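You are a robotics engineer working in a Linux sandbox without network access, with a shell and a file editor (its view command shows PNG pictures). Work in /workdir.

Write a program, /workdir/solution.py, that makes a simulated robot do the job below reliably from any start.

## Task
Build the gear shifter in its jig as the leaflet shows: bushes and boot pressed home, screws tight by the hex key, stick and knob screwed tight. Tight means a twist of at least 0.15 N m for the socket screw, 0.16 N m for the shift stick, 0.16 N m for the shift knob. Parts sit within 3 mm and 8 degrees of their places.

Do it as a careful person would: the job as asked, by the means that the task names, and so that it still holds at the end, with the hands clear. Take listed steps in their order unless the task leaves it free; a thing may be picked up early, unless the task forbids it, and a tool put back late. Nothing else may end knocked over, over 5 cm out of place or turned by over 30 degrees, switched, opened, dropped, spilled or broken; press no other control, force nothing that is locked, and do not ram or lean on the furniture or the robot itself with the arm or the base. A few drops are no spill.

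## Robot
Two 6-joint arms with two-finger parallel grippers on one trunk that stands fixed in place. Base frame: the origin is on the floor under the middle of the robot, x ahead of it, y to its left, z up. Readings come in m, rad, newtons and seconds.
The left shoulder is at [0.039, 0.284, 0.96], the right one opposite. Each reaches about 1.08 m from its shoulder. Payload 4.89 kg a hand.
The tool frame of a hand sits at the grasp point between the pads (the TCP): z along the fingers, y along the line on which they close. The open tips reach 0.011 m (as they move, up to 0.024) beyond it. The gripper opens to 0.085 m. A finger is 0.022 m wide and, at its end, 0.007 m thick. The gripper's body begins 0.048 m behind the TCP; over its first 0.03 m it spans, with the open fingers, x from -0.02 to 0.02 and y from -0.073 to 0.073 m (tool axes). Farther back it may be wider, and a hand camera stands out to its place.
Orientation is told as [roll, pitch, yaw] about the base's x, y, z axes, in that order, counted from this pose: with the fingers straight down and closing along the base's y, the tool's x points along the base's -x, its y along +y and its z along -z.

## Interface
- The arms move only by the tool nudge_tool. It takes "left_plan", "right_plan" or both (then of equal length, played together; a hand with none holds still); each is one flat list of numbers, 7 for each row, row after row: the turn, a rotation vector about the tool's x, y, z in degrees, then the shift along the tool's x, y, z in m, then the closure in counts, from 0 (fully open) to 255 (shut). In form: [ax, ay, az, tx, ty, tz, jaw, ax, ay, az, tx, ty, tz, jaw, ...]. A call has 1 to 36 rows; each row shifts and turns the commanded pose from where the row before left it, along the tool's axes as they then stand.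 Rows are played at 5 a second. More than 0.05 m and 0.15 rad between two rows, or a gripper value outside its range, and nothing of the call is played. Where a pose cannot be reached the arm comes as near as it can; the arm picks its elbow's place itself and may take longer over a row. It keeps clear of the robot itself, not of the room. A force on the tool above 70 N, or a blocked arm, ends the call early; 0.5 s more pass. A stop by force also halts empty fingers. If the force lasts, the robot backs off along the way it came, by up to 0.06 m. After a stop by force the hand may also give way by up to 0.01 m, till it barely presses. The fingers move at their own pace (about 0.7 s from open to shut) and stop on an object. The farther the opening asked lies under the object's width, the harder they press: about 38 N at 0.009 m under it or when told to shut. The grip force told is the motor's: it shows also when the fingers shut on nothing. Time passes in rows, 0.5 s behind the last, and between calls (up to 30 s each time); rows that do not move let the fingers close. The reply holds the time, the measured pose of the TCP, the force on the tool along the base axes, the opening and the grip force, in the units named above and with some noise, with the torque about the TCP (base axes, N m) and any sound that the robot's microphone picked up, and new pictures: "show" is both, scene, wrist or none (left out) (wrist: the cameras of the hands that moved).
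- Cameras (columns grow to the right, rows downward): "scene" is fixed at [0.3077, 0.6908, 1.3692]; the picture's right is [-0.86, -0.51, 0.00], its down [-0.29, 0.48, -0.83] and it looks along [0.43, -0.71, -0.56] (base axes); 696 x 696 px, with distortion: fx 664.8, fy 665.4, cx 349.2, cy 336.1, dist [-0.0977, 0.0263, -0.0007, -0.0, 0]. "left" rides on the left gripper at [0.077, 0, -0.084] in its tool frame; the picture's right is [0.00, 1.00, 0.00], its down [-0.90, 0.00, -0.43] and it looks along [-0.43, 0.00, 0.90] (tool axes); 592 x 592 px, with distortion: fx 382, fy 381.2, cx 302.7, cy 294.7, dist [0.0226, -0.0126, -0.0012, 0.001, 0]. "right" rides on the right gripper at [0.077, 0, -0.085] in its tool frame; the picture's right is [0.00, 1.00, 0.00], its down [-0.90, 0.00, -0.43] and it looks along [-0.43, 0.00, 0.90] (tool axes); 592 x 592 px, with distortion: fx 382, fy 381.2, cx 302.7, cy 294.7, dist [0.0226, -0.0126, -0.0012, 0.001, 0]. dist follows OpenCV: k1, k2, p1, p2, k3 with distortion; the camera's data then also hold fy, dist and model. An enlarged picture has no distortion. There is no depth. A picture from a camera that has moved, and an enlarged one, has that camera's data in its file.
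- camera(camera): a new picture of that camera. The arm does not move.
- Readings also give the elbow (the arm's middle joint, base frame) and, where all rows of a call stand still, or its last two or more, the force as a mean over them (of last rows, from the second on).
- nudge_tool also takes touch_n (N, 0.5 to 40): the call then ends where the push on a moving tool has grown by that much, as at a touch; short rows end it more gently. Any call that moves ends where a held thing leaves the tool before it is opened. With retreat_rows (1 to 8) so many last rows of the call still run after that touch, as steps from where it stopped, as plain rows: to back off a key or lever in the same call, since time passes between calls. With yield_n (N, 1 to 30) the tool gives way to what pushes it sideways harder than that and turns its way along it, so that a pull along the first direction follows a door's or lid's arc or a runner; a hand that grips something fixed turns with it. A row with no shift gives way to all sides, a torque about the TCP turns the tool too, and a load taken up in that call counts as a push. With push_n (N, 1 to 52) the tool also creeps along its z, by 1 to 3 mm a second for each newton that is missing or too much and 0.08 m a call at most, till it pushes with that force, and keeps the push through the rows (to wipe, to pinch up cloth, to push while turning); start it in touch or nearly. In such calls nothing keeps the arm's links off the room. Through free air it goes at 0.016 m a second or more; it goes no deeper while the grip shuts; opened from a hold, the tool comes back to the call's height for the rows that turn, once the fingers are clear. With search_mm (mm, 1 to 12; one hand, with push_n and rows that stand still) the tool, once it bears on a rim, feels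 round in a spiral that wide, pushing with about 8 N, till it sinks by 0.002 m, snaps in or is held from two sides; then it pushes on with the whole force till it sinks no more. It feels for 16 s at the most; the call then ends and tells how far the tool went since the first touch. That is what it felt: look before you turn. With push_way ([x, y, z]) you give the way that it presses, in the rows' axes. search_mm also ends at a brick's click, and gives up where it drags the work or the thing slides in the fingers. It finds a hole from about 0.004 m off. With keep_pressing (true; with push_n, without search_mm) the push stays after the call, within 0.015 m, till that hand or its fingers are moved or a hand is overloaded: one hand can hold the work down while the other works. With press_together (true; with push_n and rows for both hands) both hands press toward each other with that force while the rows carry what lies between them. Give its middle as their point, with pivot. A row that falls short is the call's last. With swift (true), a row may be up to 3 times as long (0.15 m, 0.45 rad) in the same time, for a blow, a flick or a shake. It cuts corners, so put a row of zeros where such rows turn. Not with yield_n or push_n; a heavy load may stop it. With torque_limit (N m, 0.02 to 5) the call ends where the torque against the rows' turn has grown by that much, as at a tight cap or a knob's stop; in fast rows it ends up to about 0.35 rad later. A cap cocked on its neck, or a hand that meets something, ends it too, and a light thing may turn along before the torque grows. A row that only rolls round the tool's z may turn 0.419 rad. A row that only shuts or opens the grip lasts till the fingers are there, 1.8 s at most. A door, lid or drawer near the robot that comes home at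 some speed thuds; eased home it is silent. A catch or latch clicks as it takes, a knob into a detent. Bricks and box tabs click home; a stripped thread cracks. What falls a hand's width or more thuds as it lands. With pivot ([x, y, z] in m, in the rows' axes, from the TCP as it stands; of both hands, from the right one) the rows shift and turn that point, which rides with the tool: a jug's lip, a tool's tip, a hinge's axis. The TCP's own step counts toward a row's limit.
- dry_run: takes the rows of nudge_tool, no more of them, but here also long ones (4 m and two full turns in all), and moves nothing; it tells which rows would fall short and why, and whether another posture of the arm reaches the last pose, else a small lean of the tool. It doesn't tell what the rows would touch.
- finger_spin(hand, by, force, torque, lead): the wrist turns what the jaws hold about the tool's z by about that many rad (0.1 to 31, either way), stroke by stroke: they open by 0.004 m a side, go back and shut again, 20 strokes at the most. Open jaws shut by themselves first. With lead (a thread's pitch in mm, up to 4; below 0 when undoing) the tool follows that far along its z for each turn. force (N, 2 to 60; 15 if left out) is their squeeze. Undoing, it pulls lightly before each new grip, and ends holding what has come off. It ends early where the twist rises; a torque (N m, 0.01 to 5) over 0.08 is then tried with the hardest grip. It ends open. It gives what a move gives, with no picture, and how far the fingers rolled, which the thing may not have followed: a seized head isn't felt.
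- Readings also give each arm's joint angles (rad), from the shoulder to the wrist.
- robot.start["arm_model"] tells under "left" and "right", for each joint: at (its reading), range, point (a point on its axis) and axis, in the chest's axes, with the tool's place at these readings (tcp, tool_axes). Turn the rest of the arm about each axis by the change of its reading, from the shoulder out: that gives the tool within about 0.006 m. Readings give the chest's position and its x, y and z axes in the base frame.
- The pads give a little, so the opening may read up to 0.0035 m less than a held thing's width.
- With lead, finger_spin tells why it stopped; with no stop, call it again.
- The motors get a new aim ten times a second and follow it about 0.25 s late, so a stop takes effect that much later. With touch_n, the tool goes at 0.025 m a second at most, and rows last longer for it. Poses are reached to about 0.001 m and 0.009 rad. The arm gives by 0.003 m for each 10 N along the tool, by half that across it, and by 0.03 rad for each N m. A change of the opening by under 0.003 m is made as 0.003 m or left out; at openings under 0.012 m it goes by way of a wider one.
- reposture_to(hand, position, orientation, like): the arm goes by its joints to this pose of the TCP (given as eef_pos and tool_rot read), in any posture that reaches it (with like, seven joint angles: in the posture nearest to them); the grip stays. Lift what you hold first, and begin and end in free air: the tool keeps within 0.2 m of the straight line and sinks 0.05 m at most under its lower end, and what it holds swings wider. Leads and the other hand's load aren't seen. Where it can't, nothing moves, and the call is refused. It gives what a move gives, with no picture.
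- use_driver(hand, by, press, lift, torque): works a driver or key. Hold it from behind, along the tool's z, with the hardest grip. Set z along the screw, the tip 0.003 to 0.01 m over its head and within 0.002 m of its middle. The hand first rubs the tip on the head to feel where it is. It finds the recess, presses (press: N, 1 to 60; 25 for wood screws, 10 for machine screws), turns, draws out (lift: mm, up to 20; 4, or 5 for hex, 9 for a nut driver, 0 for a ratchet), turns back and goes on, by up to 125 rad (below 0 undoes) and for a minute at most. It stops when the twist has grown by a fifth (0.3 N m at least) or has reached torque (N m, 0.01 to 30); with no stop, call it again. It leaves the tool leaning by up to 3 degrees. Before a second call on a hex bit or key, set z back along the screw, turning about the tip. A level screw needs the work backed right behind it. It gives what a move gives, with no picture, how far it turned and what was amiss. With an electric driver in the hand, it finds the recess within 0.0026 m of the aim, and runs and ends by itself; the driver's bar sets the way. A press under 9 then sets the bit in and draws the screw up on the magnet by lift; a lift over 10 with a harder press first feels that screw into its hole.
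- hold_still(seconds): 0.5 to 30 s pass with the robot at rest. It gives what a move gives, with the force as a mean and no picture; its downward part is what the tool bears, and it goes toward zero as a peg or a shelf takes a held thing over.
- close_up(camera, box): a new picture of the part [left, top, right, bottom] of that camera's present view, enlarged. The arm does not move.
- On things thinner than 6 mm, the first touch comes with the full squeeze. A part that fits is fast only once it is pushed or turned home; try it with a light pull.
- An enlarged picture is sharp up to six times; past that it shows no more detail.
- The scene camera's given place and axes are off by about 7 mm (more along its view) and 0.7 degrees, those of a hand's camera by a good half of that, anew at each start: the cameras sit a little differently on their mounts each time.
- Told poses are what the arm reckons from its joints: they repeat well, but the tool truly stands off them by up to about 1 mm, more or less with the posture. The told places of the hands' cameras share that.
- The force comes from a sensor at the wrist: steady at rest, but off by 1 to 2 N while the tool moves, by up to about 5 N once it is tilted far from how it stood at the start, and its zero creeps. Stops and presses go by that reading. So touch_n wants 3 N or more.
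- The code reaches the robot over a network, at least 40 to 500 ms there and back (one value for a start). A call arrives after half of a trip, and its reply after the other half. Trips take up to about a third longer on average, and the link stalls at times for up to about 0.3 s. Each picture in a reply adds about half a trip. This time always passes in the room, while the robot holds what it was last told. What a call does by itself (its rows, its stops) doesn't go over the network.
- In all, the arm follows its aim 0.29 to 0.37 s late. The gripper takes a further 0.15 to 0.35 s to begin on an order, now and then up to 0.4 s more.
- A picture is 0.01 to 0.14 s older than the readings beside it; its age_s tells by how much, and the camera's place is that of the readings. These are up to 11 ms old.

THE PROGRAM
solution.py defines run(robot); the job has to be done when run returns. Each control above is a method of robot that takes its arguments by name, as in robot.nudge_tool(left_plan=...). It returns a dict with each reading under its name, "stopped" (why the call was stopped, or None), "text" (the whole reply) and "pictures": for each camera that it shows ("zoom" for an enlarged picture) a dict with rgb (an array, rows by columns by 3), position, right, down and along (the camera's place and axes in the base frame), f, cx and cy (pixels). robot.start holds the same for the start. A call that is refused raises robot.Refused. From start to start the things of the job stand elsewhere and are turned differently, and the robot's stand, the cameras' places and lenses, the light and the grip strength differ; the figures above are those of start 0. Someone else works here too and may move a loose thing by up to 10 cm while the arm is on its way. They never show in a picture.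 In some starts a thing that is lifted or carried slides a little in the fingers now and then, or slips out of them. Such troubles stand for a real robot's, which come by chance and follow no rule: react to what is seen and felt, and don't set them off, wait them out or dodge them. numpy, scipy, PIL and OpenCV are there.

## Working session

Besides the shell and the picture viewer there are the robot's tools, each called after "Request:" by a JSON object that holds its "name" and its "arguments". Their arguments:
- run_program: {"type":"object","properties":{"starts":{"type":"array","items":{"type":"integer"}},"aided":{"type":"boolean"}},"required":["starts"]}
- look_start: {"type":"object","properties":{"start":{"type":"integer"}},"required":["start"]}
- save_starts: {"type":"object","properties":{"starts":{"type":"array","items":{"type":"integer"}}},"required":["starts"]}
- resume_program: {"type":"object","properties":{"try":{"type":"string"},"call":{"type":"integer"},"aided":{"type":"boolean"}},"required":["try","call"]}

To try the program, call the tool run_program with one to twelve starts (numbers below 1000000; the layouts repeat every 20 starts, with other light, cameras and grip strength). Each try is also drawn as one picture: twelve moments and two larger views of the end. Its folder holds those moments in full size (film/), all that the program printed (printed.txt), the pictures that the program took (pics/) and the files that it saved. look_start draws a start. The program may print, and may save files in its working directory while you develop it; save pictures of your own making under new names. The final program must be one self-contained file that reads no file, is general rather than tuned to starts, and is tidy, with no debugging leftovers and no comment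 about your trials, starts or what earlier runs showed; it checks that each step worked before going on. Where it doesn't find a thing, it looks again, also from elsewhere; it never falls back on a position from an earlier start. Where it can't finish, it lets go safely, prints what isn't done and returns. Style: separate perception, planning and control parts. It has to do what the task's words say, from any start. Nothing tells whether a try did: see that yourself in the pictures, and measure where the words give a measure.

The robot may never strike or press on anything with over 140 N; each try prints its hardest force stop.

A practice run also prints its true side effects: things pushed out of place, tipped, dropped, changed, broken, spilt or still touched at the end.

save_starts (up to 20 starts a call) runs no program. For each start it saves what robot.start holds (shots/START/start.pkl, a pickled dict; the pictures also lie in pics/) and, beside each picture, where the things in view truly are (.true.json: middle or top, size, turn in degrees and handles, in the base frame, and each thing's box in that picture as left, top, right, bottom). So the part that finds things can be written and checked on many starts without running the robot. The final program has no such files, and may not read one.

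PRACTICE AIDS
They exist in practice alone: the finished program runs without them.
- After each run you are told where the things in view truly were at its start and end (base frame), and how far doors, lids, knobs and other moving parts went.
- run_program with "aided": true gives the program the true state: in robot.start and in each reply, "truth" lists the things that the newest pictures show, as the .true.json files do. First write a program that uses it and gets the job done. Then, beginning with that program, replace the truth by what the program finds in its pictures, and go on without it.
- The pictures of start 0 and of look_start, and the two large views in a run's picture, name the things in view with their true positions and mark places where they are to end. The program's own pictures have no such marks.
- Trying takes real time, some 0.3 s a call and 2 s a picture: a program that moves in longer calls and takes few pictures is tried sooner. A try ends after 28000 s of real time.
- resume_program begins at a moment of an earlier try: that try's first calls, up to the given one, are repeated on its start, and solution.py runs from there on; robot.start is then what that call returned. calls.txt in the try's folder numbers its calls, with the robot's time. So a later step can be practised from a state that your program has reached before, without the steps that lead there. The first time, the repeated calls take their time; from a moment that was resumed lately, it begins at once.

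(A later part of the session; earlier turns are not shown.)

View /tmp/ends.png

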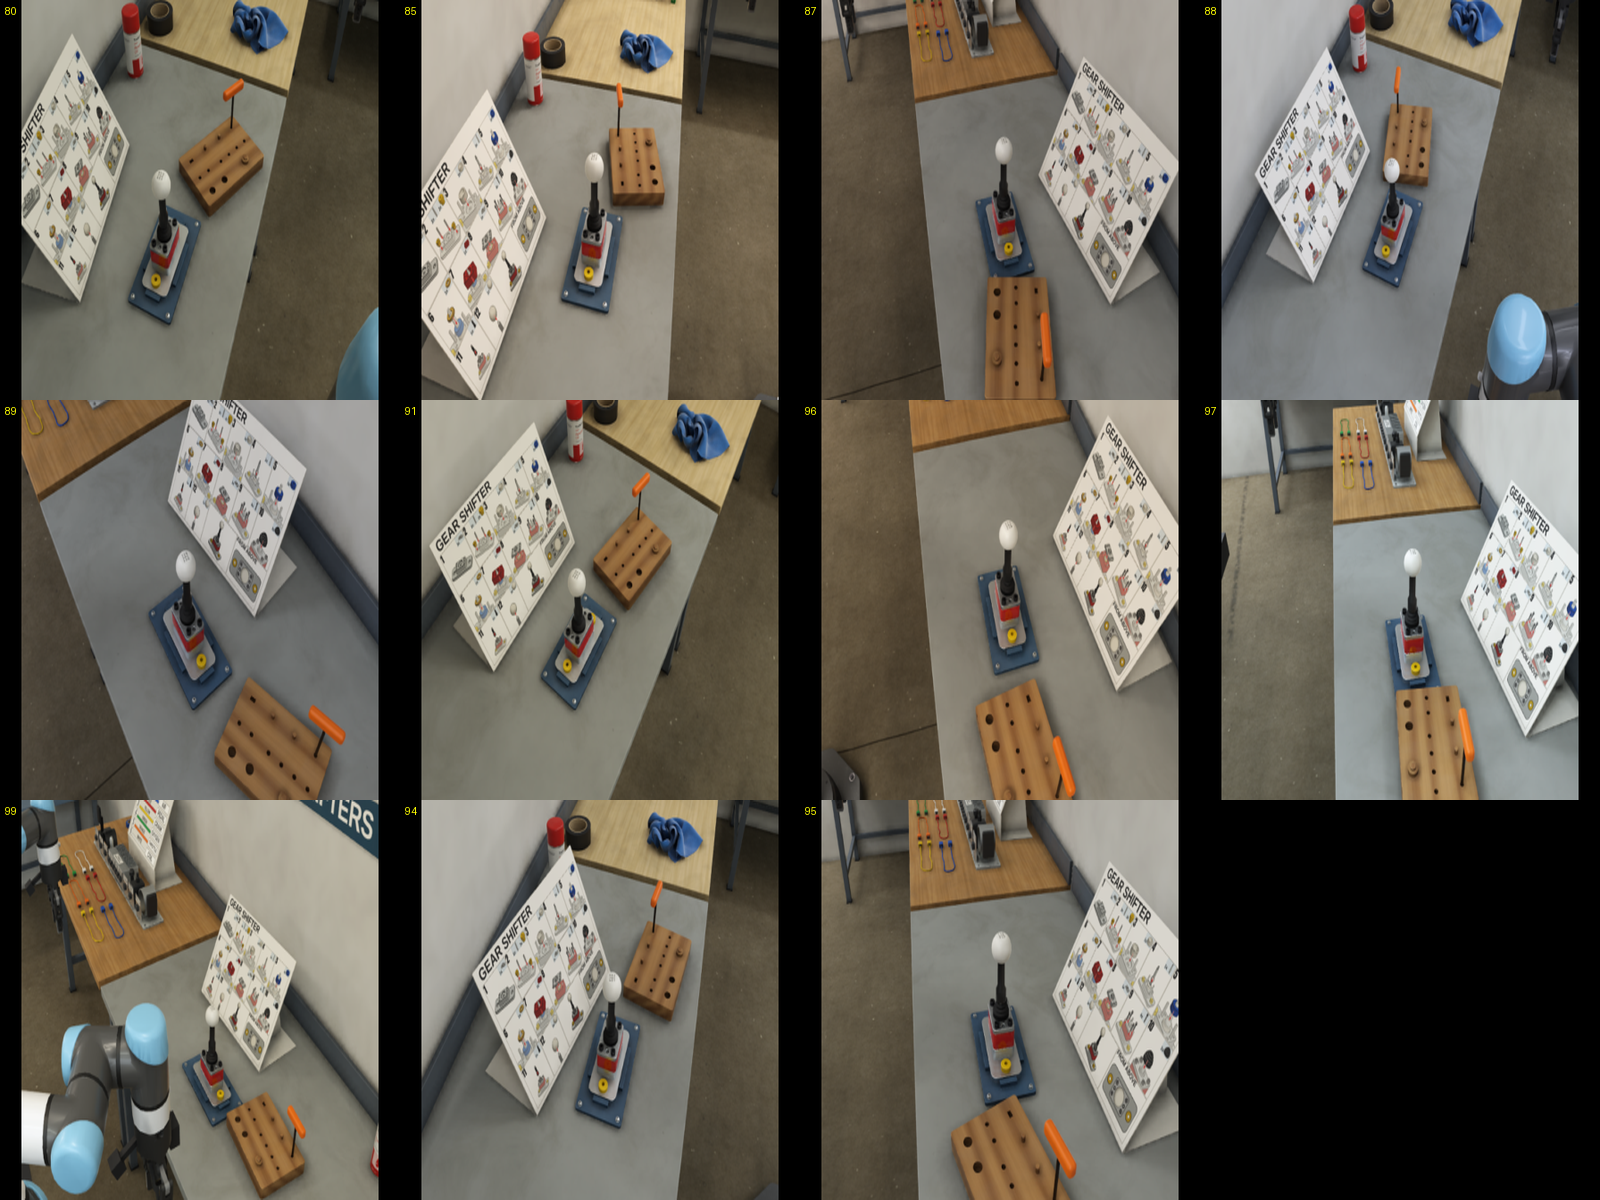

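```bash
cd /workdir
cp solution.py solution_025.py; ls runs/025_start80/pics | sed -n 1,80p | tr '\n' ' '; echo; grep -n -i "open(\|import \|pickle\|truth\|debug\|TODO\|trial\|start [0-9]\|layout" solution.py
```

```text
000_left.json 000_left.png 000_right.json 000_right.png 000_scene.json 000_scene.png 004_left.json 004_left.png 006_left.json 006_left.png 010_right.json 010_right.png 013_right.json 013_right.png 016_zoom.json 016_zoom.png 018_zoom.json 018_zoom.png 021_zoom.json 021_zoom.png 023_zoom.json 023_zoom.png 026_zoom.json 026_zoom.png 031_zoom.json 031_zoom.png 033_zoom.json 033_zoom.png 036_zoom.json 036_zoom.png 038_zoom.json 038_zoom.png 041_zoom.json 041_zoom.png 046_zoom.json 046_zoom.png 048_zoom.json 048_zoom.png 051_zoom.json 051_zoom.png 054_zoom.json 054_zoom.png 061_zoom.json 061_zoom.png 067_zoom.json 067_zoom.png 070_zoom.json 070_zoom.png 077_zoom.json 077_zoom.png 083_zoom.json 083_zoom.png 087_zoom.json 087_zoom.png 094_zoom.json 094_zoom.png 099_zoom.json 099_zoom.png 110_zoom.json 110_zoom.png 117_zoom.json 117_zoom.png 122_zoom.json 122_zoom.png 133_zoom.json 133_zoom.png 142_left.json 142_left.png 145_left.json 145_left.png 147_left.json 147_left.png 149_left.json 149_left.png 153_right.json 153_right.png 155_right.json 155_right.png 158_zoom.json 158_zoom.png 
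7:import copy
8:import functools
9:import itertools
10:from typing import NamedTuple
12:import cv2
13:import numpy as np
14:from scipy.optimize import least_squares
15:from scipy.spatial import ConvexHull
16:from scipy.spatial.transform import Rotation
```

```bash
cd /workdir && wc -l src/*.py && sed -n 1,420p src/60_job.py
```

```text
    96 src/10_geometry.py
   390 src/20_shapes.py
   686 src/30_perception.py
   524 src/40_planning.py
   314 src/50_control.py
   816 src/60_job.py
  2826 total
# ======================================================================================
# The job
# ======================================================================================


class Step(NamedTuple):
    """Where a thing belongs, in its carrier's axes, and how far above that it begins to enter."""
    kind: str
    seat: np.ndarray
    entry: float
    slide: float = 0.0    # it is let go so far up, and slides the rest of the way down the lever

    @property
    def tolerance(self):
        """How far above its seat it may seem to be when it is in."""
        return SEAT_TOLERANCE + 1 * MM * (self.kind in ("bush", "boot", "knob"))

    @property
    def rise(self):
        return self.entry - self.slide + HOVER

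    def goals(self, carrier):
        return turned_goals(shifted(carrier.pose @ self.seat, self.slide * UP), SHAPES[self.kind].period or 10 * DEG)


def leaflet_step(kind, z, entry, places=((0, 0),), slide=0):
    """The steps for the parts of a kind, from the places of their feet in the jig's axes, in mm."""
    return [Step(kind, upright(np.array([x, y, z]) * MM), entry * MM, slide * MM) for x, y in places]


STEPS = (leaflet_step("pin", -10, 10, PIN_PLACES) + leaflet_step("bush", -32.5, 11, BUSH_PLACES)
         + leaflet_step("cup", -5, 5) + leaflet_step("lever", -21.4, 31) + leaflet_step("cap", 10, 70)
         + leaflet_step("ring", 24.5, 55, slide=19) + leaflet_step("collar", 0, 80) + leaflet_step("plate", 31, 49)
         + leaflet_step("screw", 0, 39, SCREW_PLACES)
         + leaflet_step("boot", 39, 41) + leaflet_step("stick", 73.3, 7) + leaflet_step("knob", 147.5, 5))
KEY_RETURN = Step("key", upright(np.array(dict(HOLDER_STOCK)["key"]) * MM), 30 * MM)


class Thread(NamedTuple):
    """A thread's pitch, how far it runs, the twist that makes it tight, and the twist that is aimed at."""
    pitch: float
    travel: float
    needed: float
    torque: float

    @property
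    def sure(self):
        """A twist that is more than is needed, for all the sensor's noise."""
        return (self.needed + self.torque) / 2

    def angle(self, length):
        return 2 * np.pi * length / self.pitch

    def left(self, thing, seat):
        """How far a thing that began at this seat has yet to go."""
        return thing.local[2, 3] - seat[2, 3] + self.travel

    def run_down(self, thing, seat, angle):
        """Notes that a thing was turned on by an angle."""
        thing.local = shifted(thing.local, -min(self.pitch * angle / (2 * np.pi), self.left(thing, seat)) * UP)


THREADS = {"screw": Thread(1.25 * MM, 5.4 * MM, 0.15, 0.33), "stick": Thread(1.5 * MM, 6 * MM, 0.16, 0.24),
           "knob": Thread(1.5 * MM, 9 * MM, 0.16, 0.42)}
SOCKET_DEPTH = 4.5 * MM
WALL_X = 1.08
SURVEY_PLACES = (("left", 0.76, 0.10), ("left", 0.76, 0.36), ("right", 0.76, -0.38), ("right", 0.76, -0.12))
OVERVIEW_SHIFTS = ((0, 0), (-0.05, 0.07), (0.05, -0.07))
SURE_SCORE = 0.45
LEAST_SCORE = 0.2
LEAST_SUPPORT = 0.3
SEEN_SUPPORT = 0.35
SURE_SUPPORT = 0.5
HOVER = 7 * MM
SEAT_TOLERANCE = 2.5 * MM
HOME_TOLERANCE = 1.5 * MM
SIGHT_DOUBT = 2 * MM    # a thing that leans may look higher than it is by so much
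EDGE_DISTANCE = 0.1     # how far from the bench's edge things are brought before they are lifted high
ATTEMPTS = 5
KEY_TOUCH = 3.5
KEY_PUSH = 4
KEY_PLAY = 3 * DEG
FINGER_TWIST = 0.12     # at this twist the fingers leave a screw to the key
KEY_SHARE = 0.7 * MM    # the last stretch of a screw's thread, which is left to the key


def box_round(thing, margin):
    corners = apply(thing.pose, thing.shape.corners)
    return box_corners(*zip(corners.min(0) - (margin, margin, 0), corners.max(0) + (margin, margin, 0)))


class Bench:
    """What is known of the things on the bench."""

    def __init__(self):
        self.things, self.missing, self.jig, self.holder = [], [], None, None
        self.keep_outs = [Thing("wall", upright((WALL_X, 0, BENCH_HEIGHT)))]

    def others(self, *without):
        return [thing for top in self.things for thing in top.family() if thing not in without]

    def obstacles(self, *without):
        return self.others(*without) + self.keep_outs

    def fixtures(self):
        """What stays on the bench to the end."""
        return [thing for thing in self.things if thing.kind not in GRIPS] + self.keep_outs

    def spare(self, kind):
        """A thing of this kind that is not built in yet; one that lies about comes first."""
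        things = [thing for thing in self.others() if thing.kind == kind and thing.carrier is not self.jig]
        return min(things, key=lambda thing: thing.carrier is not None, default=None)

    def loose(self):
        """The things of the job that lie about."""
        return [thing for thing in self.things if thing.kind in GRIPS]

    def seated(self, step, carrier):
        """The thing that is in the seat of this step, or None."""
        return next((thing for thing in carrier.riders if thing.kind == step.kind
                     and np.linalg.norm(thing.local[:2, 3] - step.seat[:2, 3]) < 8 * MM), None)

    def free_seats(self, thing):
        """The free seats that a thing fits, as (how far aside it is, step, carrier), the nearest first."""
        seats = [(Step(kind, upright(np.array(place) * MM), 20 * MM), self.holder) for kind, place in HOLDER_STOCK]
        return sorted(((np.linalg.norm((carrier.pose @ step.seat - thing.pose)[:2, 3]), step, carrier)
                       for step, carrier in seats + [(step, self.jig) for step in STEPS]
                       if step.kind == thing.kind and not self.seated(step, carrier)), key=lambda seat: seat[0])

    def lose(self, thing):
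        self.forget(thing)
        if thing not in self.missing:
            self.missing.append(thing)

    def forget(self, thing):
        thing.ride_on(None)
        if thing in self.things:
            self.things.remove(thing)

    def enter(self, thing, carrier=None):
        """Notes that a thing is on this carrier, or by itself."""
        self.forget(thing)
        thing.ride_on(carrier)
        if carrier is None:
            self.things.append(thing)


class Eyes:
    """Moves the hands' cameras to where they see what is asked for."""

    def __init__(self, arms, bench):
        self.arms, self.bench = arms, bench
        self.shifts = itertools.cycle(OVERVIEW_SHIFTS)
        self.first_views, self.first_shift, self.first_places = [], None, {}

    def overview(self, shift=None):
        """Pictures of the whole bench from above; each time from other places, unless their shift is given."""
        views, shift = [], shift or next(self.shifts)
        for side, *place in SURVEY_PLACES:
            arm = self.arms[side]
            arm.asked = FULL_OPENING
            arm.travel(within_reach(side, tool_pose((*np.add(place, shift), 1.12), (0, 2 * DEG, 0))), rest=1)
            views.append(arm.look())
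        return views

    def survey(self):
        """Finds everything on the bench, and how the cameras sit on their mounts."""
        bench = self.bench
        bench.things, bench.keep_outs[1:] = [], [Thing("clutter", upright((0.9, 0, BENCH_HEIGHT)))]
        self.first_shift = next(self.shifts)
        views = self.overview(self.first_shift)
        self.first_views = [copy.copy(view) for view in views]
        near_edge = detect_near_edge(views)
        for arm in self.arms.values():
            arm.optics.near_edge = near_edge
        bench.things += filter(None, [detect_leaflet(views)])
        bench.jig = self.pick_out("jig", views)
        bench.holder = self.pick_out("holder", views)
        for side in ("right", "left"):
            self.calibrate(self.arms[side])
        bench.forget(bench.holder)
        bench.holder = self.pick_out("holder", views)
        doubtful = []
        for kind in LOOSE_KINDS:
            finds = detect(views, kind, bench.others())
            if finds and finds[0][0] > SURE_SCORE and kind != "lever":
                bench.enter(finds[0][1])
            else:
                doubtful.append(kind)
        for kind in doubtful:
            if not (self.find(kind, views) or self.find(kind, self.overview())):
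                raise Trouble(f"the {kind} can't be found")
        del bench.keep_outs[1:]
        self.first_places = {thing: thing.middle for thing in bench.others() if thing.kind != "leaflet"}

    def pick_out(self, kind, views):
        """Finds one of the big things in the overview."""
        finds = detect(views, kind, self.bench.others())
        if not finds or finds[0][0] < SEEN_SUPPORT:
            raise Trouble(f"the {kind} can't be found")
        self.bench.enter(finds[0][1])
        return finds[0][1]

    def calibrate(self, arm):
        """Finds how a hand's camera sits on its mount, from pictures of the jig from several sides."""
        jig, views = self.bench.jig, []
        for pose in viewpoints(arm.side, jig.pose[:3, 3], 0.22, self.bench.obstacles(), 5):
            arm.travel(pose)
            views.append(arm.close_up(apply(jig.pose, box_corners((-85, 85), (-45, 45), (-22, 0)) * MM)))
        arm.optics.correction = calibrated(views, jig, self.bench.others())
        arm.optics.jig_pose = jig.pose

    def arm_for(self, point):
        """The arm that has a point nearer, or the one that is out anyway if it makes little difference."""
        def effort(arm):
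            return np.linalg.norm(point - SHOULDERS[arm.side]) + 0.15 * np.linalg.norm(point - arm.pose[:3, 3])

        return min(self.arms.values(), key=effort)

    def views_round(self, point, distance, count, box=None, slant=0.0):
        """Pictures of a place from several sides, one after the other; enlarged to a box if one is given."""
        arm = self.arm_for(point)
        arm.asked = FULL_OPENING
        for pose in viewpoints(arm.side, point, distance, self.bench.obstacles(), count, slant):
            arm.travel(pose)
            yield arm.look() if box is None else arm.close_up(box)

    def find(self, kind, views, earlier=None):
        """Searches these views for a thing that may rest in any way. Tells whether it was found.

        With earlier views from the same places, it is sought only where something has changed.
        """
        known, paint = self.bench.others(), SHAPES[kind].paint
        if earlier:
            moved = [thing for thing in known if np.linalg.norm(thing.middle - self.first_places.get(thing, 0)) > 4 * MM]
            masks = [foreign(view, moved, paint) & changed(view, before) for view, before in zip(views, earlier)]
            finds = [find for find in detect_fallen(views, masks, kind, known) if find[0] > LEAST_SCORE / 2]
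        else:
            finds = detect(views, kind, known)[:1]
            finds += detect_fallen(views, [foreign(view, known, paint) for view in views], kind, known)
            finds = [find for find in finds if find[0] > LEAST_SCORE]
        tried, fits = [], [(SEEN_SUPPORT, None)]
        for thing in best_first(finds):
            fresh = all(np.linalg.norm(thing.middle - place) > 20 * MM for place in tried)
            if fresh and len(tried) < 4 and fits[-1][0] < SURE_SUPPORT:
                tried.append(thing.middle)
                fits.append((self.inspect(thing), thing))
                self.bench.forget(thing)
        best = best_first(fits)[0]
        if best:
            self.bench.enter(best)
        return best is not None

    def inspect(self, thing):
        """Looks from several sides how a thing rests, and notes that. Returns how sure it is that it is there."""
        self.bench.enter(thing)
        slant = 45 * DEG if thing.kind == "lever" and tilt_of(thing.pose) < 20 * DEG else 0.0
        reach = np.linalg.norm(thing.shape.corners - thing.shape.middle, axis=1).max() + 15 * MM
        box = thing.middle + box_corners((-reach, reach), (-reach, reach), (0,))
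        views = list(self.views_round(thing.middle, 0.22, 3, np.vstack([box, box_round(thing, 0)]), slant))
        return fit_resting(views, thing, self.bench.others()) if views else 0.0

    def finds_seated(self, thing, step, carrier):
        """Looks whether a thing is in a seat, or stuck on its way into it. If so, notes that and returns True."""
        bench, last, base = self.bench, thing.pose, carrier.pose
        seat, views = base @ step.seat, []
        thing.pose = upright(seat[:3, 3], yaw_of(last if thing.kind in ("key", "screw") else seat))
        bench.enter(thing, carrier)
        for view in self.views_round(thing.middle, 0.22, 3, box_round(thing, 40 * MM)):
            self.refit(view, carrier)
            view.told = base @ inverse(carrier.pose) @ view.told
            carrier.pose = base
            views.append(view)
        travel = THREADS[thing.kind].travel if thing.kind in THREADS and carrier is bench.jig else 0.0
        least = SURE_SUPPORT if thing.shape.paint == "metal" else SEEN_SUPPORT    # the base is of metal too
        if not views or fit_seated(views, thing, -travel, step.entry + HOVER, bench.others()) < least:
            bench.forget(thing)
            thing.pose = last
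            return False
        height = (thing.middle - apply(seat, thing.shape.middle))[2]
        if carrier is bench.jig and height > step.tolerance:
            bench.enter(thing)
        elif carrier is bench.jig:
            thing.pose = shifted(upright(seat[:3, 3], yaw_of(thing.pose if travel else seat)), np.clip(height, -travel, 0) * UP)
        return True

    def search_for(self, thing):
        """Finds a missing thing: in the seat that it was over, near its last place, on the bench, or in any seat."""
        bench, seats = self.bench, self.bench.free_seats(thing)
        under = [(step, carrier) for aside, step, carrier in seats if aside < 12 * MM]
        views = list(self.views_round(thing.middle * (1, 1, 0) + BENCH_HEIGHT * UP, 0.32, 2))
        if views and under and under[0][1] is bench.holder and match_outline(views[0], bench.holder, 5 * MM)[0] < LEAST_SCORE:
            home_in(views[0], bench.holder, 0.11, 30 * DEG)
        if not (any(self.finds_seated(thing, *seat) for seat in under)
                or self.find(thing.kind, self.overview(self.first_shift), self.first_views)
                or self.find(thing.kind, views) or self.find(thing.kind, self.overview())
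                or any(self.finds_seated(thing, *seat) for _, *seat in seats[len(under):])):
            raise Trouble(f"the {thing.kind} can't be found")
        bench.missing.remove(thing)

    def take_stock(self):
        """Looks whether the loose things are still where they were."""
        views = self.overview()
        for thing in self.bench.loose():
            if likeness(views, [view.on_bench for view in views], thing, self.bench.others()) < LEAST_SCORE:
                self.bench.lose(thing)

    def sight(self, arm, thing):
        """Takes a close look at a thing from where the hand is. Tells whether it is there."""
        others, known = self.bench.others(), thing.pose
        view = arm.close_up(box_round(thing, 30 * MM if thing.carrier else 15 * MM))
        if thing.carrier:
            home_in(view, thing.carrier, 8 * MM, 1.5 * DEG, others)
            refine([view], thing.carrier, (3, 3, 0.3, 0.05, 0.05, 1), others)
            home_in(view, thing, 2 * MM, 5 * DEG, others)
            return refine([view], thing, STOCK_SLACK, others) > LEAST_SUPPORT
        if thing.kind == "lever":
            search(view, thing, [known], 3 * MM, others)
            support = refine([view], thing, (2, 2, 0.3, 0.05, 0.05, 0.5), others)
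        else:
            home_in(view, thing, 12 * MM, 6 * DEG, others)
            support = refine([view], thing, RESTING_SLACK, others)
        if support < SEEN_SUPPORT:
            thing.pose = known
        return support >= SEEN_SUPPORT

    def refit(self, view, carrier):
        """Corrects the pose of the jig or the holder for the small errors of the arm in its present posture."""
        if carrier is self.bench.jig:
            carrier.pose = view.optics.jig_pose
        refine([view], carrier, (1, 1, 0.4, 0.1, 0.1, 0.3), self.bench.others(), expected=levelled(carrier))

    def sight_load(self, arm, carrier, point):
        """Looks how the held thing sits in the fingers, and where the carrier is that it is to go into."""
        thing, others = arm.load, self.bench.others()
        surroundings = point + box_corners((-30, 30), (-30, 30), (0,)) * MM
        view = arm.close_up(np.vstack([surroundings, box_round(thing, 5 * MM)]))
        fit_in_hand(view, thing, arm.pose, others)
        arm.hold = inverse(arm.pose) @ thing.pose
        if carrier:
            self.refit(view, carrier)

    def sight_key(self, arm, target):
        """Looks where the tip of the held key is, and where the hole in the top of the target is."""
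        key, others = arm.load, self.bench.others()
        around = target.top + box_corners((-15, 15), (-15, 15), (-12, 0)) * MM
        view = arm.close_up(np.vstack([around, apply(key.pose, 30 * MM * UP)]))
        if fit_key_tip(view, key, others) > SEEN_SUPPORT:
            arm.hold = inverse(arm.pose) @ key.pose
        arm.carry_load()
        search(view, target, [target.pose], 3 * MM, others)
        refine([view], target, (0.5, 0.5, 0.01, 0.01, 0.01, 0.01), others)

    def height_over(self, view, thing, highest, lowest=0.0):
        """How far above its supposed pose a view shows a thing; infinite if it doesn't show it there."""
        height, score = fit_height(view, thing, lowest, highest, self.bench.others())
        return height if score > LEAST_SCORE else np.inf


class Builder:
    """Does the steps of the leaflet, checks each, and does over what went wrong."""

    def __init__(self, robot):
        self.bench = Bench()
        self.arms = {side: Arm(robot, side, self.bench) for side in SHOULDERS}
        self.arms["left"].partner, self.arms["right"].partner = self.arms["right"], self.arms["left"]
        self.eyes = Eyes(self.arms, self.bench)
        self.undone = []

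    def build(self):
        """Does the whole job; what it didn't get to stays in undone."""
        ways = {"bush": self.press_home, "screw": self.run_in, "boot": self.press_home,
                "stick": self.screw_on, "knob": self.screw_on}
        tasks = [("finding the parts", self.eyes.survey), ("laying out the parts", self.prepare)]
        screws = [step for step in STEPS if step.kind == "screw"]
        for step in STEPS:
            if step.kind == "boot":
                tasks += [("tightening a screw", functools.partial(self.tighten, screws[i:])) for i in range(len(screws))]
                tasks.append(("putting the key back", self.stow_key))
            tasks.append((f"fitting the {step.kind}", functools.partial(ways.get(step.kind, self.mount), step)))
        self.undone = [name for name, _ in tasks]
        for _, task in tasks:
            self.persist(task)
            self.undone.pop(0)

    def persist(self, task):
        """Does a task. Where it goes wrong, puts things in order and takes it up again."""
        for attempt in range(ATTEMPTS):
            try:
                if attempt:
                    self.recover(thorough=attempt > 1)
                return task()
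            except Trouble as trouble:
                print(f"{self.undone[0]}: {trouble}")
                if isinstance(trouble, Lost):
                    self.bench.lose(trouble.thing)
        raise Trouble("it goes wrong again and again")

    def recover(self, thorough):
        self.free_hands()
        if thorough and self.bench.loose():
            self.eyes.take_stock()
        while self.bench.missing:
            self.eyes.search_for(self.bench.missing[0])

    def free_hands(self):
        """Draws the hands back, and puts down what they hold."""
        for arm in self.arms.values():
            if not arm.parked:
                arm.rise(40 * MM)
            if arm.load is not None and arm.grip == KEY_GRIP:
                self.return_key(arm)
            if arm.load is not None:
                self.set_down(arm, plan_set_down(arm.side, arm.load, arm.hold, arm.grip, self.bench.obstacles(arm.load)))

    def leave(self):
        """Ends with empty hands, clear of the bench."""
        for action in [self.free_hands] * bool(self.undone) + [arm.park for arm in self.arms.values()]:
            try:
                action()
```

```bash
cd /workdir && sed -n 420,816p src/60_job.py
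```

```text
                action()
            except Trouble as trouble:
                print(f"leaving: {trouble}")

    # ---- Picking up

    def fetch(self, thing, planner):
        """Picks a thing up in the way that planner(obstacles, sides) finds. Returns the arm."""
        plan = planner(self.bench.obstacles(thing), tuple(SHOULDERS))
        if plan is None:
            raise Trouble(f"the {thing.kind} is out of the fingers' reach")
        arm = self.arms[plan.side]
        arm.asked = FULL_OPENING
        arm.travel(within_reach(plan.side, shifted(plan.pick, LOOK_RISE * UP)))
        known = thing.pose
        if not self.eyes.sight(arm, thing):
            raise Lost(thing, "is not where it was")
        pick = thing.pose @ inverse(known) @ plan.pick
        moved = np.linalg.norm(pick[:3, 3] - plan.pick[:3, 3]) > 3 * MM or np.abs(pick - plan.pick).max() > 3 * DEG
        plan = moved and planner(self.bench.obstacles(thing), (plan.side,)) or plan._replace(pick=pick)
        opening = arm.asked = min((plan.grip.width + 2 * plan.gap) * MM, FULL_OPENING)
        above = apply(thing.pose, thing.shape.corners)[:, 2].max() - plan.pick[2, 3] + 30 * MM
        arm.travel(within_reach(plan.side, shifted(plan.pick, above * UP)), rest=0)
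        arm.feel_to(plan.pick, 5 * MM)
        if np.linalg.norm(arm.pose[:3, 3] - plan.pick[:3, 3]) > 2.5 * MM or not arm.seize(thing, plan.grip):
            arm.move_jaws(opening)
            arm.rise(above)
            raise Lost(thing, "could not be gripped")
        lift = lift_for(thing)
        self.bench.enter(thing)
        arm.rise(lift)
        others, nearest = self.bench.obstacles(thing), apply(thing.pose, thing.shape.corners)[:, 0].min()
        arm.slide_on(sidestep(arm.pose, arm.skin(), others))
        arm.slide_on(inboard(arm.side, arm.pose, arm.skin(), others, arm.optics.near_edge + EDGE_DISTANCE - nearest))
        return arm

    def make_room(self, thing, planner, extra=()):
        """Moves the thing, or a loose one next to it, until the planner finds a way past all and the extra things."""
        bench = self.bench
        for _ in range(6):
            if planner(bench.obstacles(thing) + list(extra), tuple(SHOULDERS)):
                return
            neighbours = [other for other in bench.loose() if 0 < np.linalg.norm(other.middle - thing.middle) < 0.16]
            for mover in [thing] + sorted(neighbours, key=lambda other: np.linalg.norm(other.middle - thing.middle)):
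                goals = plan_relay(mover, bench.obstacles(mover))
                if goals is not None and (mover is thing or plan_relay(thing, bench.obstacles(thing, mover)) is not None):
                    self.relay(mover, goals)
                    break
            else:
                self.shove(thing)
        raise Trouble(f"the {thing.kind} can't be laid so that it can be taken")

    def shove(self, thing):
        """Pushes a thing into the open with the fingertips, and looks how it then rests."""
        plan = thing.carrier is None and plan_shove(thing, self.bench.obstacles(thing))
        if not plan:
            raise Trouble(f"the {thing.kind} lies out of the fingers' reach")
        arm = self.arms[plan.side]
        arm.move_jaws(0)
        arm.travel(within_reach(arm.side, shifted(plan.start, 30 * MM * UP)))
        if arm.feel_to(plan.start, force=5):
            arm.rise(1 * MM)
        arm.feel_to(shifted(arm.pose, plan.way), 5 * MM, force=6)
        thing.pose = shifted(thing.pose, (arm.pose - plan.start)[:3, 3] * (1, 1, 0) - 5 * MM * unit(plan.way))
        self.leave_lying(arm, thing)

    def leave_lying(self, arm, thing):
        """Takes the hand off a thing, and looks how that rests."""
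        arm.rise(30 * MM)
        if self.eyes.inspect(thing) < SEEN_SUPPORT:
            raise Lost(thing, "did not stay where it was put")

    def relay(self, thing, goals):
        """Moves a thing to where it can be taken in a better way."""
        self.set_down(self.fetch(thing, lambda others, sides: plan_transfer(thing, goals, RELAY_RISE, others, sides)), goals)

    def set_down(self, arm, goals):
        """Puts the held thing on the bench in one of these poses, and looks how it then rests."""
        thing = arm.load
        self.lower(arm, self.hover(arm, goals, RELAY_RISE, None))
        arm.release()
        self.leave_lying(arm, thing)

    # ---- Putting in

    def hover(self, arm, goals, rise, carrier):
        """Brings the held thing over the best of the goals and looks. Returns that goal as it then is."""
        base, tools = np.eye(4) if carrier is None else carrier.pose, goals @ inverse(arm.hold)
        costs = Relief(self.bench.obstacles(arm.load), goals[0][:3, 3]).costs(arm.side, tools, arm.grip.skin(3.5), rise)
        best = (costs if np.isfinite(costs.min()) else posture(arm.side, tools).stretch).argmin()
        arm.travel(shifted(tools[best], rise * UP))
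        self.eyes.sight_load(arm, carrier, goals[best][:3, 3] + (rise - HOVER) * UP)
        return goals[best] if carrier is None else carrier.pose @ inverse(base) @ goals[best]

    def lower(self, arm, goal):
        """Lets the held thing down onto a goal until it bears. Returns how far above the goal it is."""
        tool = goal @ inverse(arm.hold)
        arm.slide(shifted(tool, (arm.pose[2, 3] - tool[2, 3] - 2 * MM) * UP))
        arm.feel_to(shifted(tool, -3 * MM * UP))
        return arm.load.pose[2, 3] - goal[2, 3]

    def work_in(self, arm, goal):
        """Feels for the way in with a thing that bears on a rim. Returns how far above the goal it ends."""
        thing, before = arm.load, arm.load.pose[2, 3]
        if thing.kind == "lever":
            for angle in np.array([-12, 24, -42, 60, -30]) * DEG:
                arm.swing(thing.pose[:3, 3], angle, push_n=5, torque_limit=0.15)
                if thing.pose[2, 3] < before - 2 * MM:
                    break
        if thing.pose[2, 3] > before - 2 * MM:
            arm.play([], rest=5, push_n=10, search_mm=3)
        arm.feel_to(shifted(arm.pose, (goal[2, 3] - thing.pose[2, 3] - 3 * MM) * UP))
        return thing.pose[2, 3] - goal[2, 3]

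    def insert(self, arm, step, carrier):
        """Brings the held thing down into its seat, and keeps hold of it."""
        for _ in range(3):
            goal = self.hover(arm, step.goals(carrier), step.rise, carrier)
            height = self.lower(arm, goal)
            for _ in range(2):
                if height > step.tolerance:
                    height = self.work_in(arm, goal)
            if height <= step.tolerance:
                return
            arm.rise(step.rise - height)
        raise Trouble(f"the {step.kind} doesn't go in")

    def let_go(self, arm, step, carrier):
        """Leaves the held thing in its seat, and looks whether it stays there."""
        thing, seat = arm.load, carrier.pose @ step.seat
        arm.release()
        thing.pose = upright(seat[:3, 3], yaw_of(seat if thing.shape.period else thing.pose))
        self.bench.enter(thing, carrier)
        arm.rise(30 * MM)
        height = self.eyes.height_over(arm.close_up(box_round(thing, 20 * MM)), thing, step.entry + HOVER)
        if step.tolerance < height <= step.slide + step.tolerance:
            height = self.press(thing, 10)
        if height > step.tolerance + SIGHT_DOUBT:
            raise Lost(thing, "is not seen in its seat")

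    def planner_for(self, thing, step, carrier):
        return lambda others, sides: plan_transfer(thing, step.goals(carrier), step.rise, others, sides)

    def mount(self, step, finish=None):
        """Fetches a thing and seats it in the jig; finish(arm) is done before it is let go. Returns the thing."""
        jig = self.bench.jig
        if not self.bench.seated(step, jig):
            thing = self.bench.spare(step.kind)
            planner = self.planner_for(thing, step, jig)
            self.make_room(thing, planner)
            arm = self.fetch(thing, planner)
            self.insert(arm, step, jig)
            if finish:
                finish(arm)
            self.let_go(arm, step, jig)
        return self.bench.seated(step, jig)

    def prepare(self):
        """Moves the loose parts that the growing shifter would hem in, while they can still be taken."""
        built = []
        for step in STEPS:
            thing, jig = self.bench.spare(step.kind), self.bench.jig
            planner = self.planner_for(thing, step, jig)
            if step.kind in LOOSE_KINDS and not planner(built + self.bench.fixtures(), tuple(SHOULDERS)):
                self.make_room(thing, planner, built)
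            built.append(Thing(step.kind, jig.pose @ step.seat))

    def press(self, thing, force):
        """Presses with the fingertips on a thing's top, on both sides of the lever if it sits round that.

        Returns how far above its seat the thing then is.
        """
        opening = 0.0 if thing.kind == "bush" else 17 * MM
        for arm in sorted(self.arms.values(), key=lambda arm: np.linalg.norm(arm.pose[:3, 3] - thing.top)):
            pose = plan_press(arm.side, thing.top, opening, self.bench.obstacles(thing))
            if pose is not None:
                break
        else:
            raise Trouble(f"the {thing.kind} is out of the fingertips' reach")
        arm.rise(25 * MM)
        arm.move_jaws(opening)
        arm.travel(shifted(pose, 24 * MM * UP))
        arm.feel_to(shifted(pose, -4 * MM * UP))
        arm.push(force, 10)
        height = arm.pose[2, 3] - pose[2, 3]
        arm.rise(30 * MM)
        return height

    def snaps(self):
        return sum(arm.snaps for arm in self.arms.values())

    def press_home(self, step):
        """Seats a thing that has to snap in. If it doesn't under the hand that brings it, presses on its top."""
        snaps = self.snaps()
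        thing = self.mount(step, (lambda arm: arm.push(32, 10)) if step.kind == "boot" else None)
        for force in (42, 52):
            if self.snaps() == snaps:
                height = self.press(thing, force)
        snapped = self.snaps() > snaps
        if not snapped and height > HOME_TOLERANCE:
            raise Trouble(f"the {thing.kind} doesn't go home")
        print(f"The {thing.kind} {'snapped home' if snapped else 'is pressed down to its seat'}.")

    # ---- Turning by hand

    def reach_for(self, thing, sinking):
        """Brings open fingers round a thing that is to sink by so much on its thread.

        Returns the arm, the plan, and the tool's pose in the thing's axes.
        """
        plan, jig = plan_twirl(thing, sinking, self.bench.obstacles(thing)), self.bench.jig
        if plan is None:
            raise Trouble(f"the {thing.kind} is out of the fingers' reach")
        arm, grasp = self.arms[plan.side], inverse(thing.pose) @ plan.stroke.start
        arm.asked = plan.opening
        arm.travel(within_reach(arm.side, shifted(plan.stroke.start, 55 * MM * UP)))
        self.eyes.refit(arm.close_up(box_round(thing, 40 * MM)), jig)
        jig.pose = levelled(jig)
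        arm.travel(within_reach(arm.side, shifted(thing.pose @ grasp, plan.clearance(thing) * UP)), rest=0)
        return arm, plan, grasp

    def twirl(self, thing, step, angle, torque):
        """Turns a thing down its thread, stroke by stroke, by this angle or until the twist has reached the torque.

        Returns the arm and the twists of the strokes.
        """
        thread, twists = THREADS[thing.kind], []
        sinking = min(thread.left(thing, step.seat), angle / thread.angle(1.0))
        arm, plan, grasp = self.reach_for(thing, sinking)
        deepest = shifted(thing.pose @ grasp, -max(sinking - thread.pitch / 2, 0) * UP)

        def stance():
            """A screw's head is short, so there the fingers go as deep as they have room for from the first."""
            return deepest if thing.kind == "screw" else thing.pose @ grasp

        arm.feel_to(stance(), 4 * MM)
        while arm.pinch(plan.grip):
            turned, twist = arm.wind(thing.middle, min(plan.stroke.angle, angle), 3, torque)
            arm.move_jaws(plan.opening)
            twists.append(twist - arm.false_twist(thing.middle))
            thread.run_down(thing, step.seat, turned)
            angle -= max(turned, 20 * DEG)
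            if twists[-1] >= torque or sum(twist > thread.needed for twist in twists) == 3 or angle < 20 * DEG:
                break
            arm.play(arc(turned_about(stance(), thing.middle, -UP * turned), thing.middle, -turned))
        else:
            arm.move_jaws(plan.opening)
        arm.rise(plan.clearance(thing))
        if not twists:
            raise Lost(thing, "can't be gripped on its thread")
        return arm, twists

    def run_in(self, step):
        """Puts a screw in and runs it down by hand, short of its seat; what the fingers leave, the key does."""
        screw, thread = self.mount(step), THREADS["screw"]
        for _ in range(3):
            left = thread.left(screw, step.seat)
            if left < thread.travel / 2:
                break
            arm, _ = self.twirl(screw, step, thread.angle(left - KEY_SHARE), FINGER_TWIST)
            view = arm.close_up(box_round(screw, 30 * MM))
            self.eyes.refit(view, self.bench.jig)
            height = self.eyes.height_over(view, screw, thread.travel - thread.left(screw, step.seat) + 1 * MM)
            if SEAT_TOLERANCE < height < np.inf:
                screw.pose = shifted(screw.pose, height * UP)

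    def screw_on(self, step):
        """Sets a thing on its thread and turns it until it is tight."""
        def catch_thread(arm):
            axis = arm.load.pose[:3, 3]
            room = room_to_turn(arm.side, arm.pose, axis, arm.grip.skin(4), self.bench.obstacles(arm.load))
            arm.swing(axis, room, push_n=4, torque_limit=0.12)

        thing, thread = self.mount(step, catch_thread), THREADS[step.kind]
        _, twists = self.twirl(thing, step, thread.angle(2 * thread.travel), thread.torque)
        if max(twists) <= thread.needed or thread.left(thing, step.seat) > thread.travel / 2:
            raise Trouble(f"the {thing.kind} doesn't get tight on its seat")
        print(f"The {thing.kind} is tight at {max(twists):.2f} N m.")

    # ---- The key

    def hand_with(self, thing):
        return next((arm for arm in self.arms.values() if arm.load is thing), None)

    def dip_key(self, arm, target, yaw, aside, deepest):
        """Looks, then lets the key down on the target, so far beside its middle, until it touches.

        Returns how far below the target's top the tip then is.
        """
        arm.travel(arm.holding(upright(target.top + KEY_HOVER * UP, yaw)))
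        self.eyes.sight_key(arm, target)
        spot = upright(target.top, yaw) @ make_pose((0, aside, 0))
        arm.slide(arm.holding(shifted(spot, 13 * MM * UP)), 5 * MM)
        if not arm.feel_to(arm.holding(shifted(spot, 2 * MM * UP)), 1.5 * MM, KEY_TOUCH):
            arm.steer(spot[:3, 3])
            arm.feel_to(shifted(arm.aim, -(deepest + 2 * MM) * UP), 1.2 * MM, KEY_TOUCH)
        return target.top[2] - arm.load.pose[2, 3]

    def gauge_key(self, arm, target, yaw):
        """Touches the rim of the target's hole, which tells how far the key sticks out. Tells whether that worked."""
        for _ in range(4):
            depth = self.dip_key(arm, target, yaw, 4.8 * MM, 4 * MM)
            arm.hold = arm.hold @ make_pose(depth * UP)
            if abs(depth) < 2.5 * MM:
                return True
        return False

    def ready_key(self, screws):
        """Has a hand hold the key well, over the first of these screws. Returns the arm and its stroke."""
        key, head = self.bench.spare("key"), screws[0].top
        for _ in range(3):
            arm = self.hand_with(key)
            if arm is None:
                self.stow_key()
                arm = self.fetch(key, lambda others, sides: plan_key_grasp(key, screws, others, sides))
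            relief = Relief(self.bench.obstacles(key), head)
            stroke = plan_stroke(arm.side, arm.holding(upright(head)), head, arm.grip.skin(0), relief, KEY_STROKES)
            if np.isfinite(stroke.cost) and self.gauge_key(arm, screws[0], yaw_of(stroke.start @ arm.hold)):
                if apply(inverse(arm.hold), arm.grip.skin(0))[:, 2].min() < (arm.grip.lowest[0] + 8) * MM:
                    return arm, stroke
            self.stow_key()
        raise Trouble("the key can't be brought to a screw")

    def tighten(self, steps):
        """Tightens the screw of the first of these steps; the key is held in a way that suits the others too."""
        screws, thread, trust = [self.bench.seated(step, self.bench.jig) for step in steps], THREADS["screw"], 0
        screw = screws[0]
        for _ in range(15):
            if trust <= 0:
                (arm, stroke), trust = self.ready_key(screws), 3
                yaw = yaw_of(stroke.start @ arm.hold)
            depth = self.dip_key(arm, screw, yaw, 0.0, SOCKET_DEPTH + 2.5 * MM)
            if depth > SOCKET_DEPTH / 2:
                arm.hold = arm.hold @ make_pose((depth - SOCKET_DEPTH) * UP)
            turned, twist = 0.0, 0.0
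            if depth > -1.2 * MM:
                turned, twist = arm.wind(screw.top, stroke.angle + KEY_PLAY, KEY_PUSH, thread.torque)
            entered = arm.load.pose[2, 3] < screw.top[2] - SOCKET_DEPTH / 2
            arm.draw_out(screw.top, SOCKET_DEPTH + 3 * MM)
            twist -= arm.false_twist(screw.top)
            thread.run_down(screw, steps[0].seat, turned)
            if entered and twist >= thread.sure:
                if thread.left(screw, steps[0].seat) > thread.travel / 2:
                    raise Trouble("a screw binds before it is home")
                print(f"A screw is tight at {twist:.2f} N m.")
                return
            trust = trust - 1 if entered else 0
        raise Trouble("a screw doesn't get tight")

    def return_key(self, arm):
        """Tries to put the key, which is held by its handle, back into its hole in the holder."""
        key, holder = arm.load, self.bench.holder
        seat = holder.pose @ KEY_RETURN.seat
        bore, (goals, skews) = Thing("bore", seat), key_turns(seat, 10.0)
        costs = Relief(self.bench.obstacles(key), bore.top).costs(arm.side, arm.holding(goals), arm.grip.skin(3.5), 40 * MM)
        if np.isinf(costs.min()):
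            costs = 100 * posture(arm.side, arm.holding(goals)).stretch
        yaw = yaw_of(goals[(skews + costs).argmin()])
        for attempt in range(8):
            if attempt % 2 == 0:
                self.gauge_key(arm, bore, yaw)
            if self.dip_key(arm, bore, yaw, 0.0, 7 * MM) > 2.5 * MM:
                arm.feel_to(shifted(arm.aim, (seat[2, 3] - key.pose[2, 3] - 3 * MM) * UP), 2 * MM)
                if key.pose[2, 3] < seat[2, 3] + 8 * MM:
                    arm.release()
                    key.pose = upright(seat[:3, 3], yaw)
                    self.bench.enter(key, holder)
                    arm.rise(45 * MM)
                    return

    def stow_key(self):
        """Stands the key in the holder, from the hand or from where it fell."""
        key, holder = self.bench.spare("key"), self.bench.holder
        if key.carrier is None:
            arm = self.hand_with(key)
            if arm is None:
                planner = self.planner_for(key, KEY_RETURN, holder)
                self.make_room(key, planner)
                arm = self.fetch(key, planner)
            if arm.grip == KEY_GRIP:
                self.return_key(arm)
            else:
                self.insert(arm, KEY_RETURN, holder)
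                self.let_go(arm, KEY_RETURN, holder)
        if key.carrier is None:
            raise Trouble("the key doesn't go back into the holder")


def run(robot):
    builder = Builder(robot)
    try:
        builder.build()
        print("The shifter is built.")
    except (Trouble, robot.Refused) as trouble:
        print(f"Stopped, as {trouble}. Not done: {', '.join(builder.undone)}.")
    finally:
        builder.leave()
```

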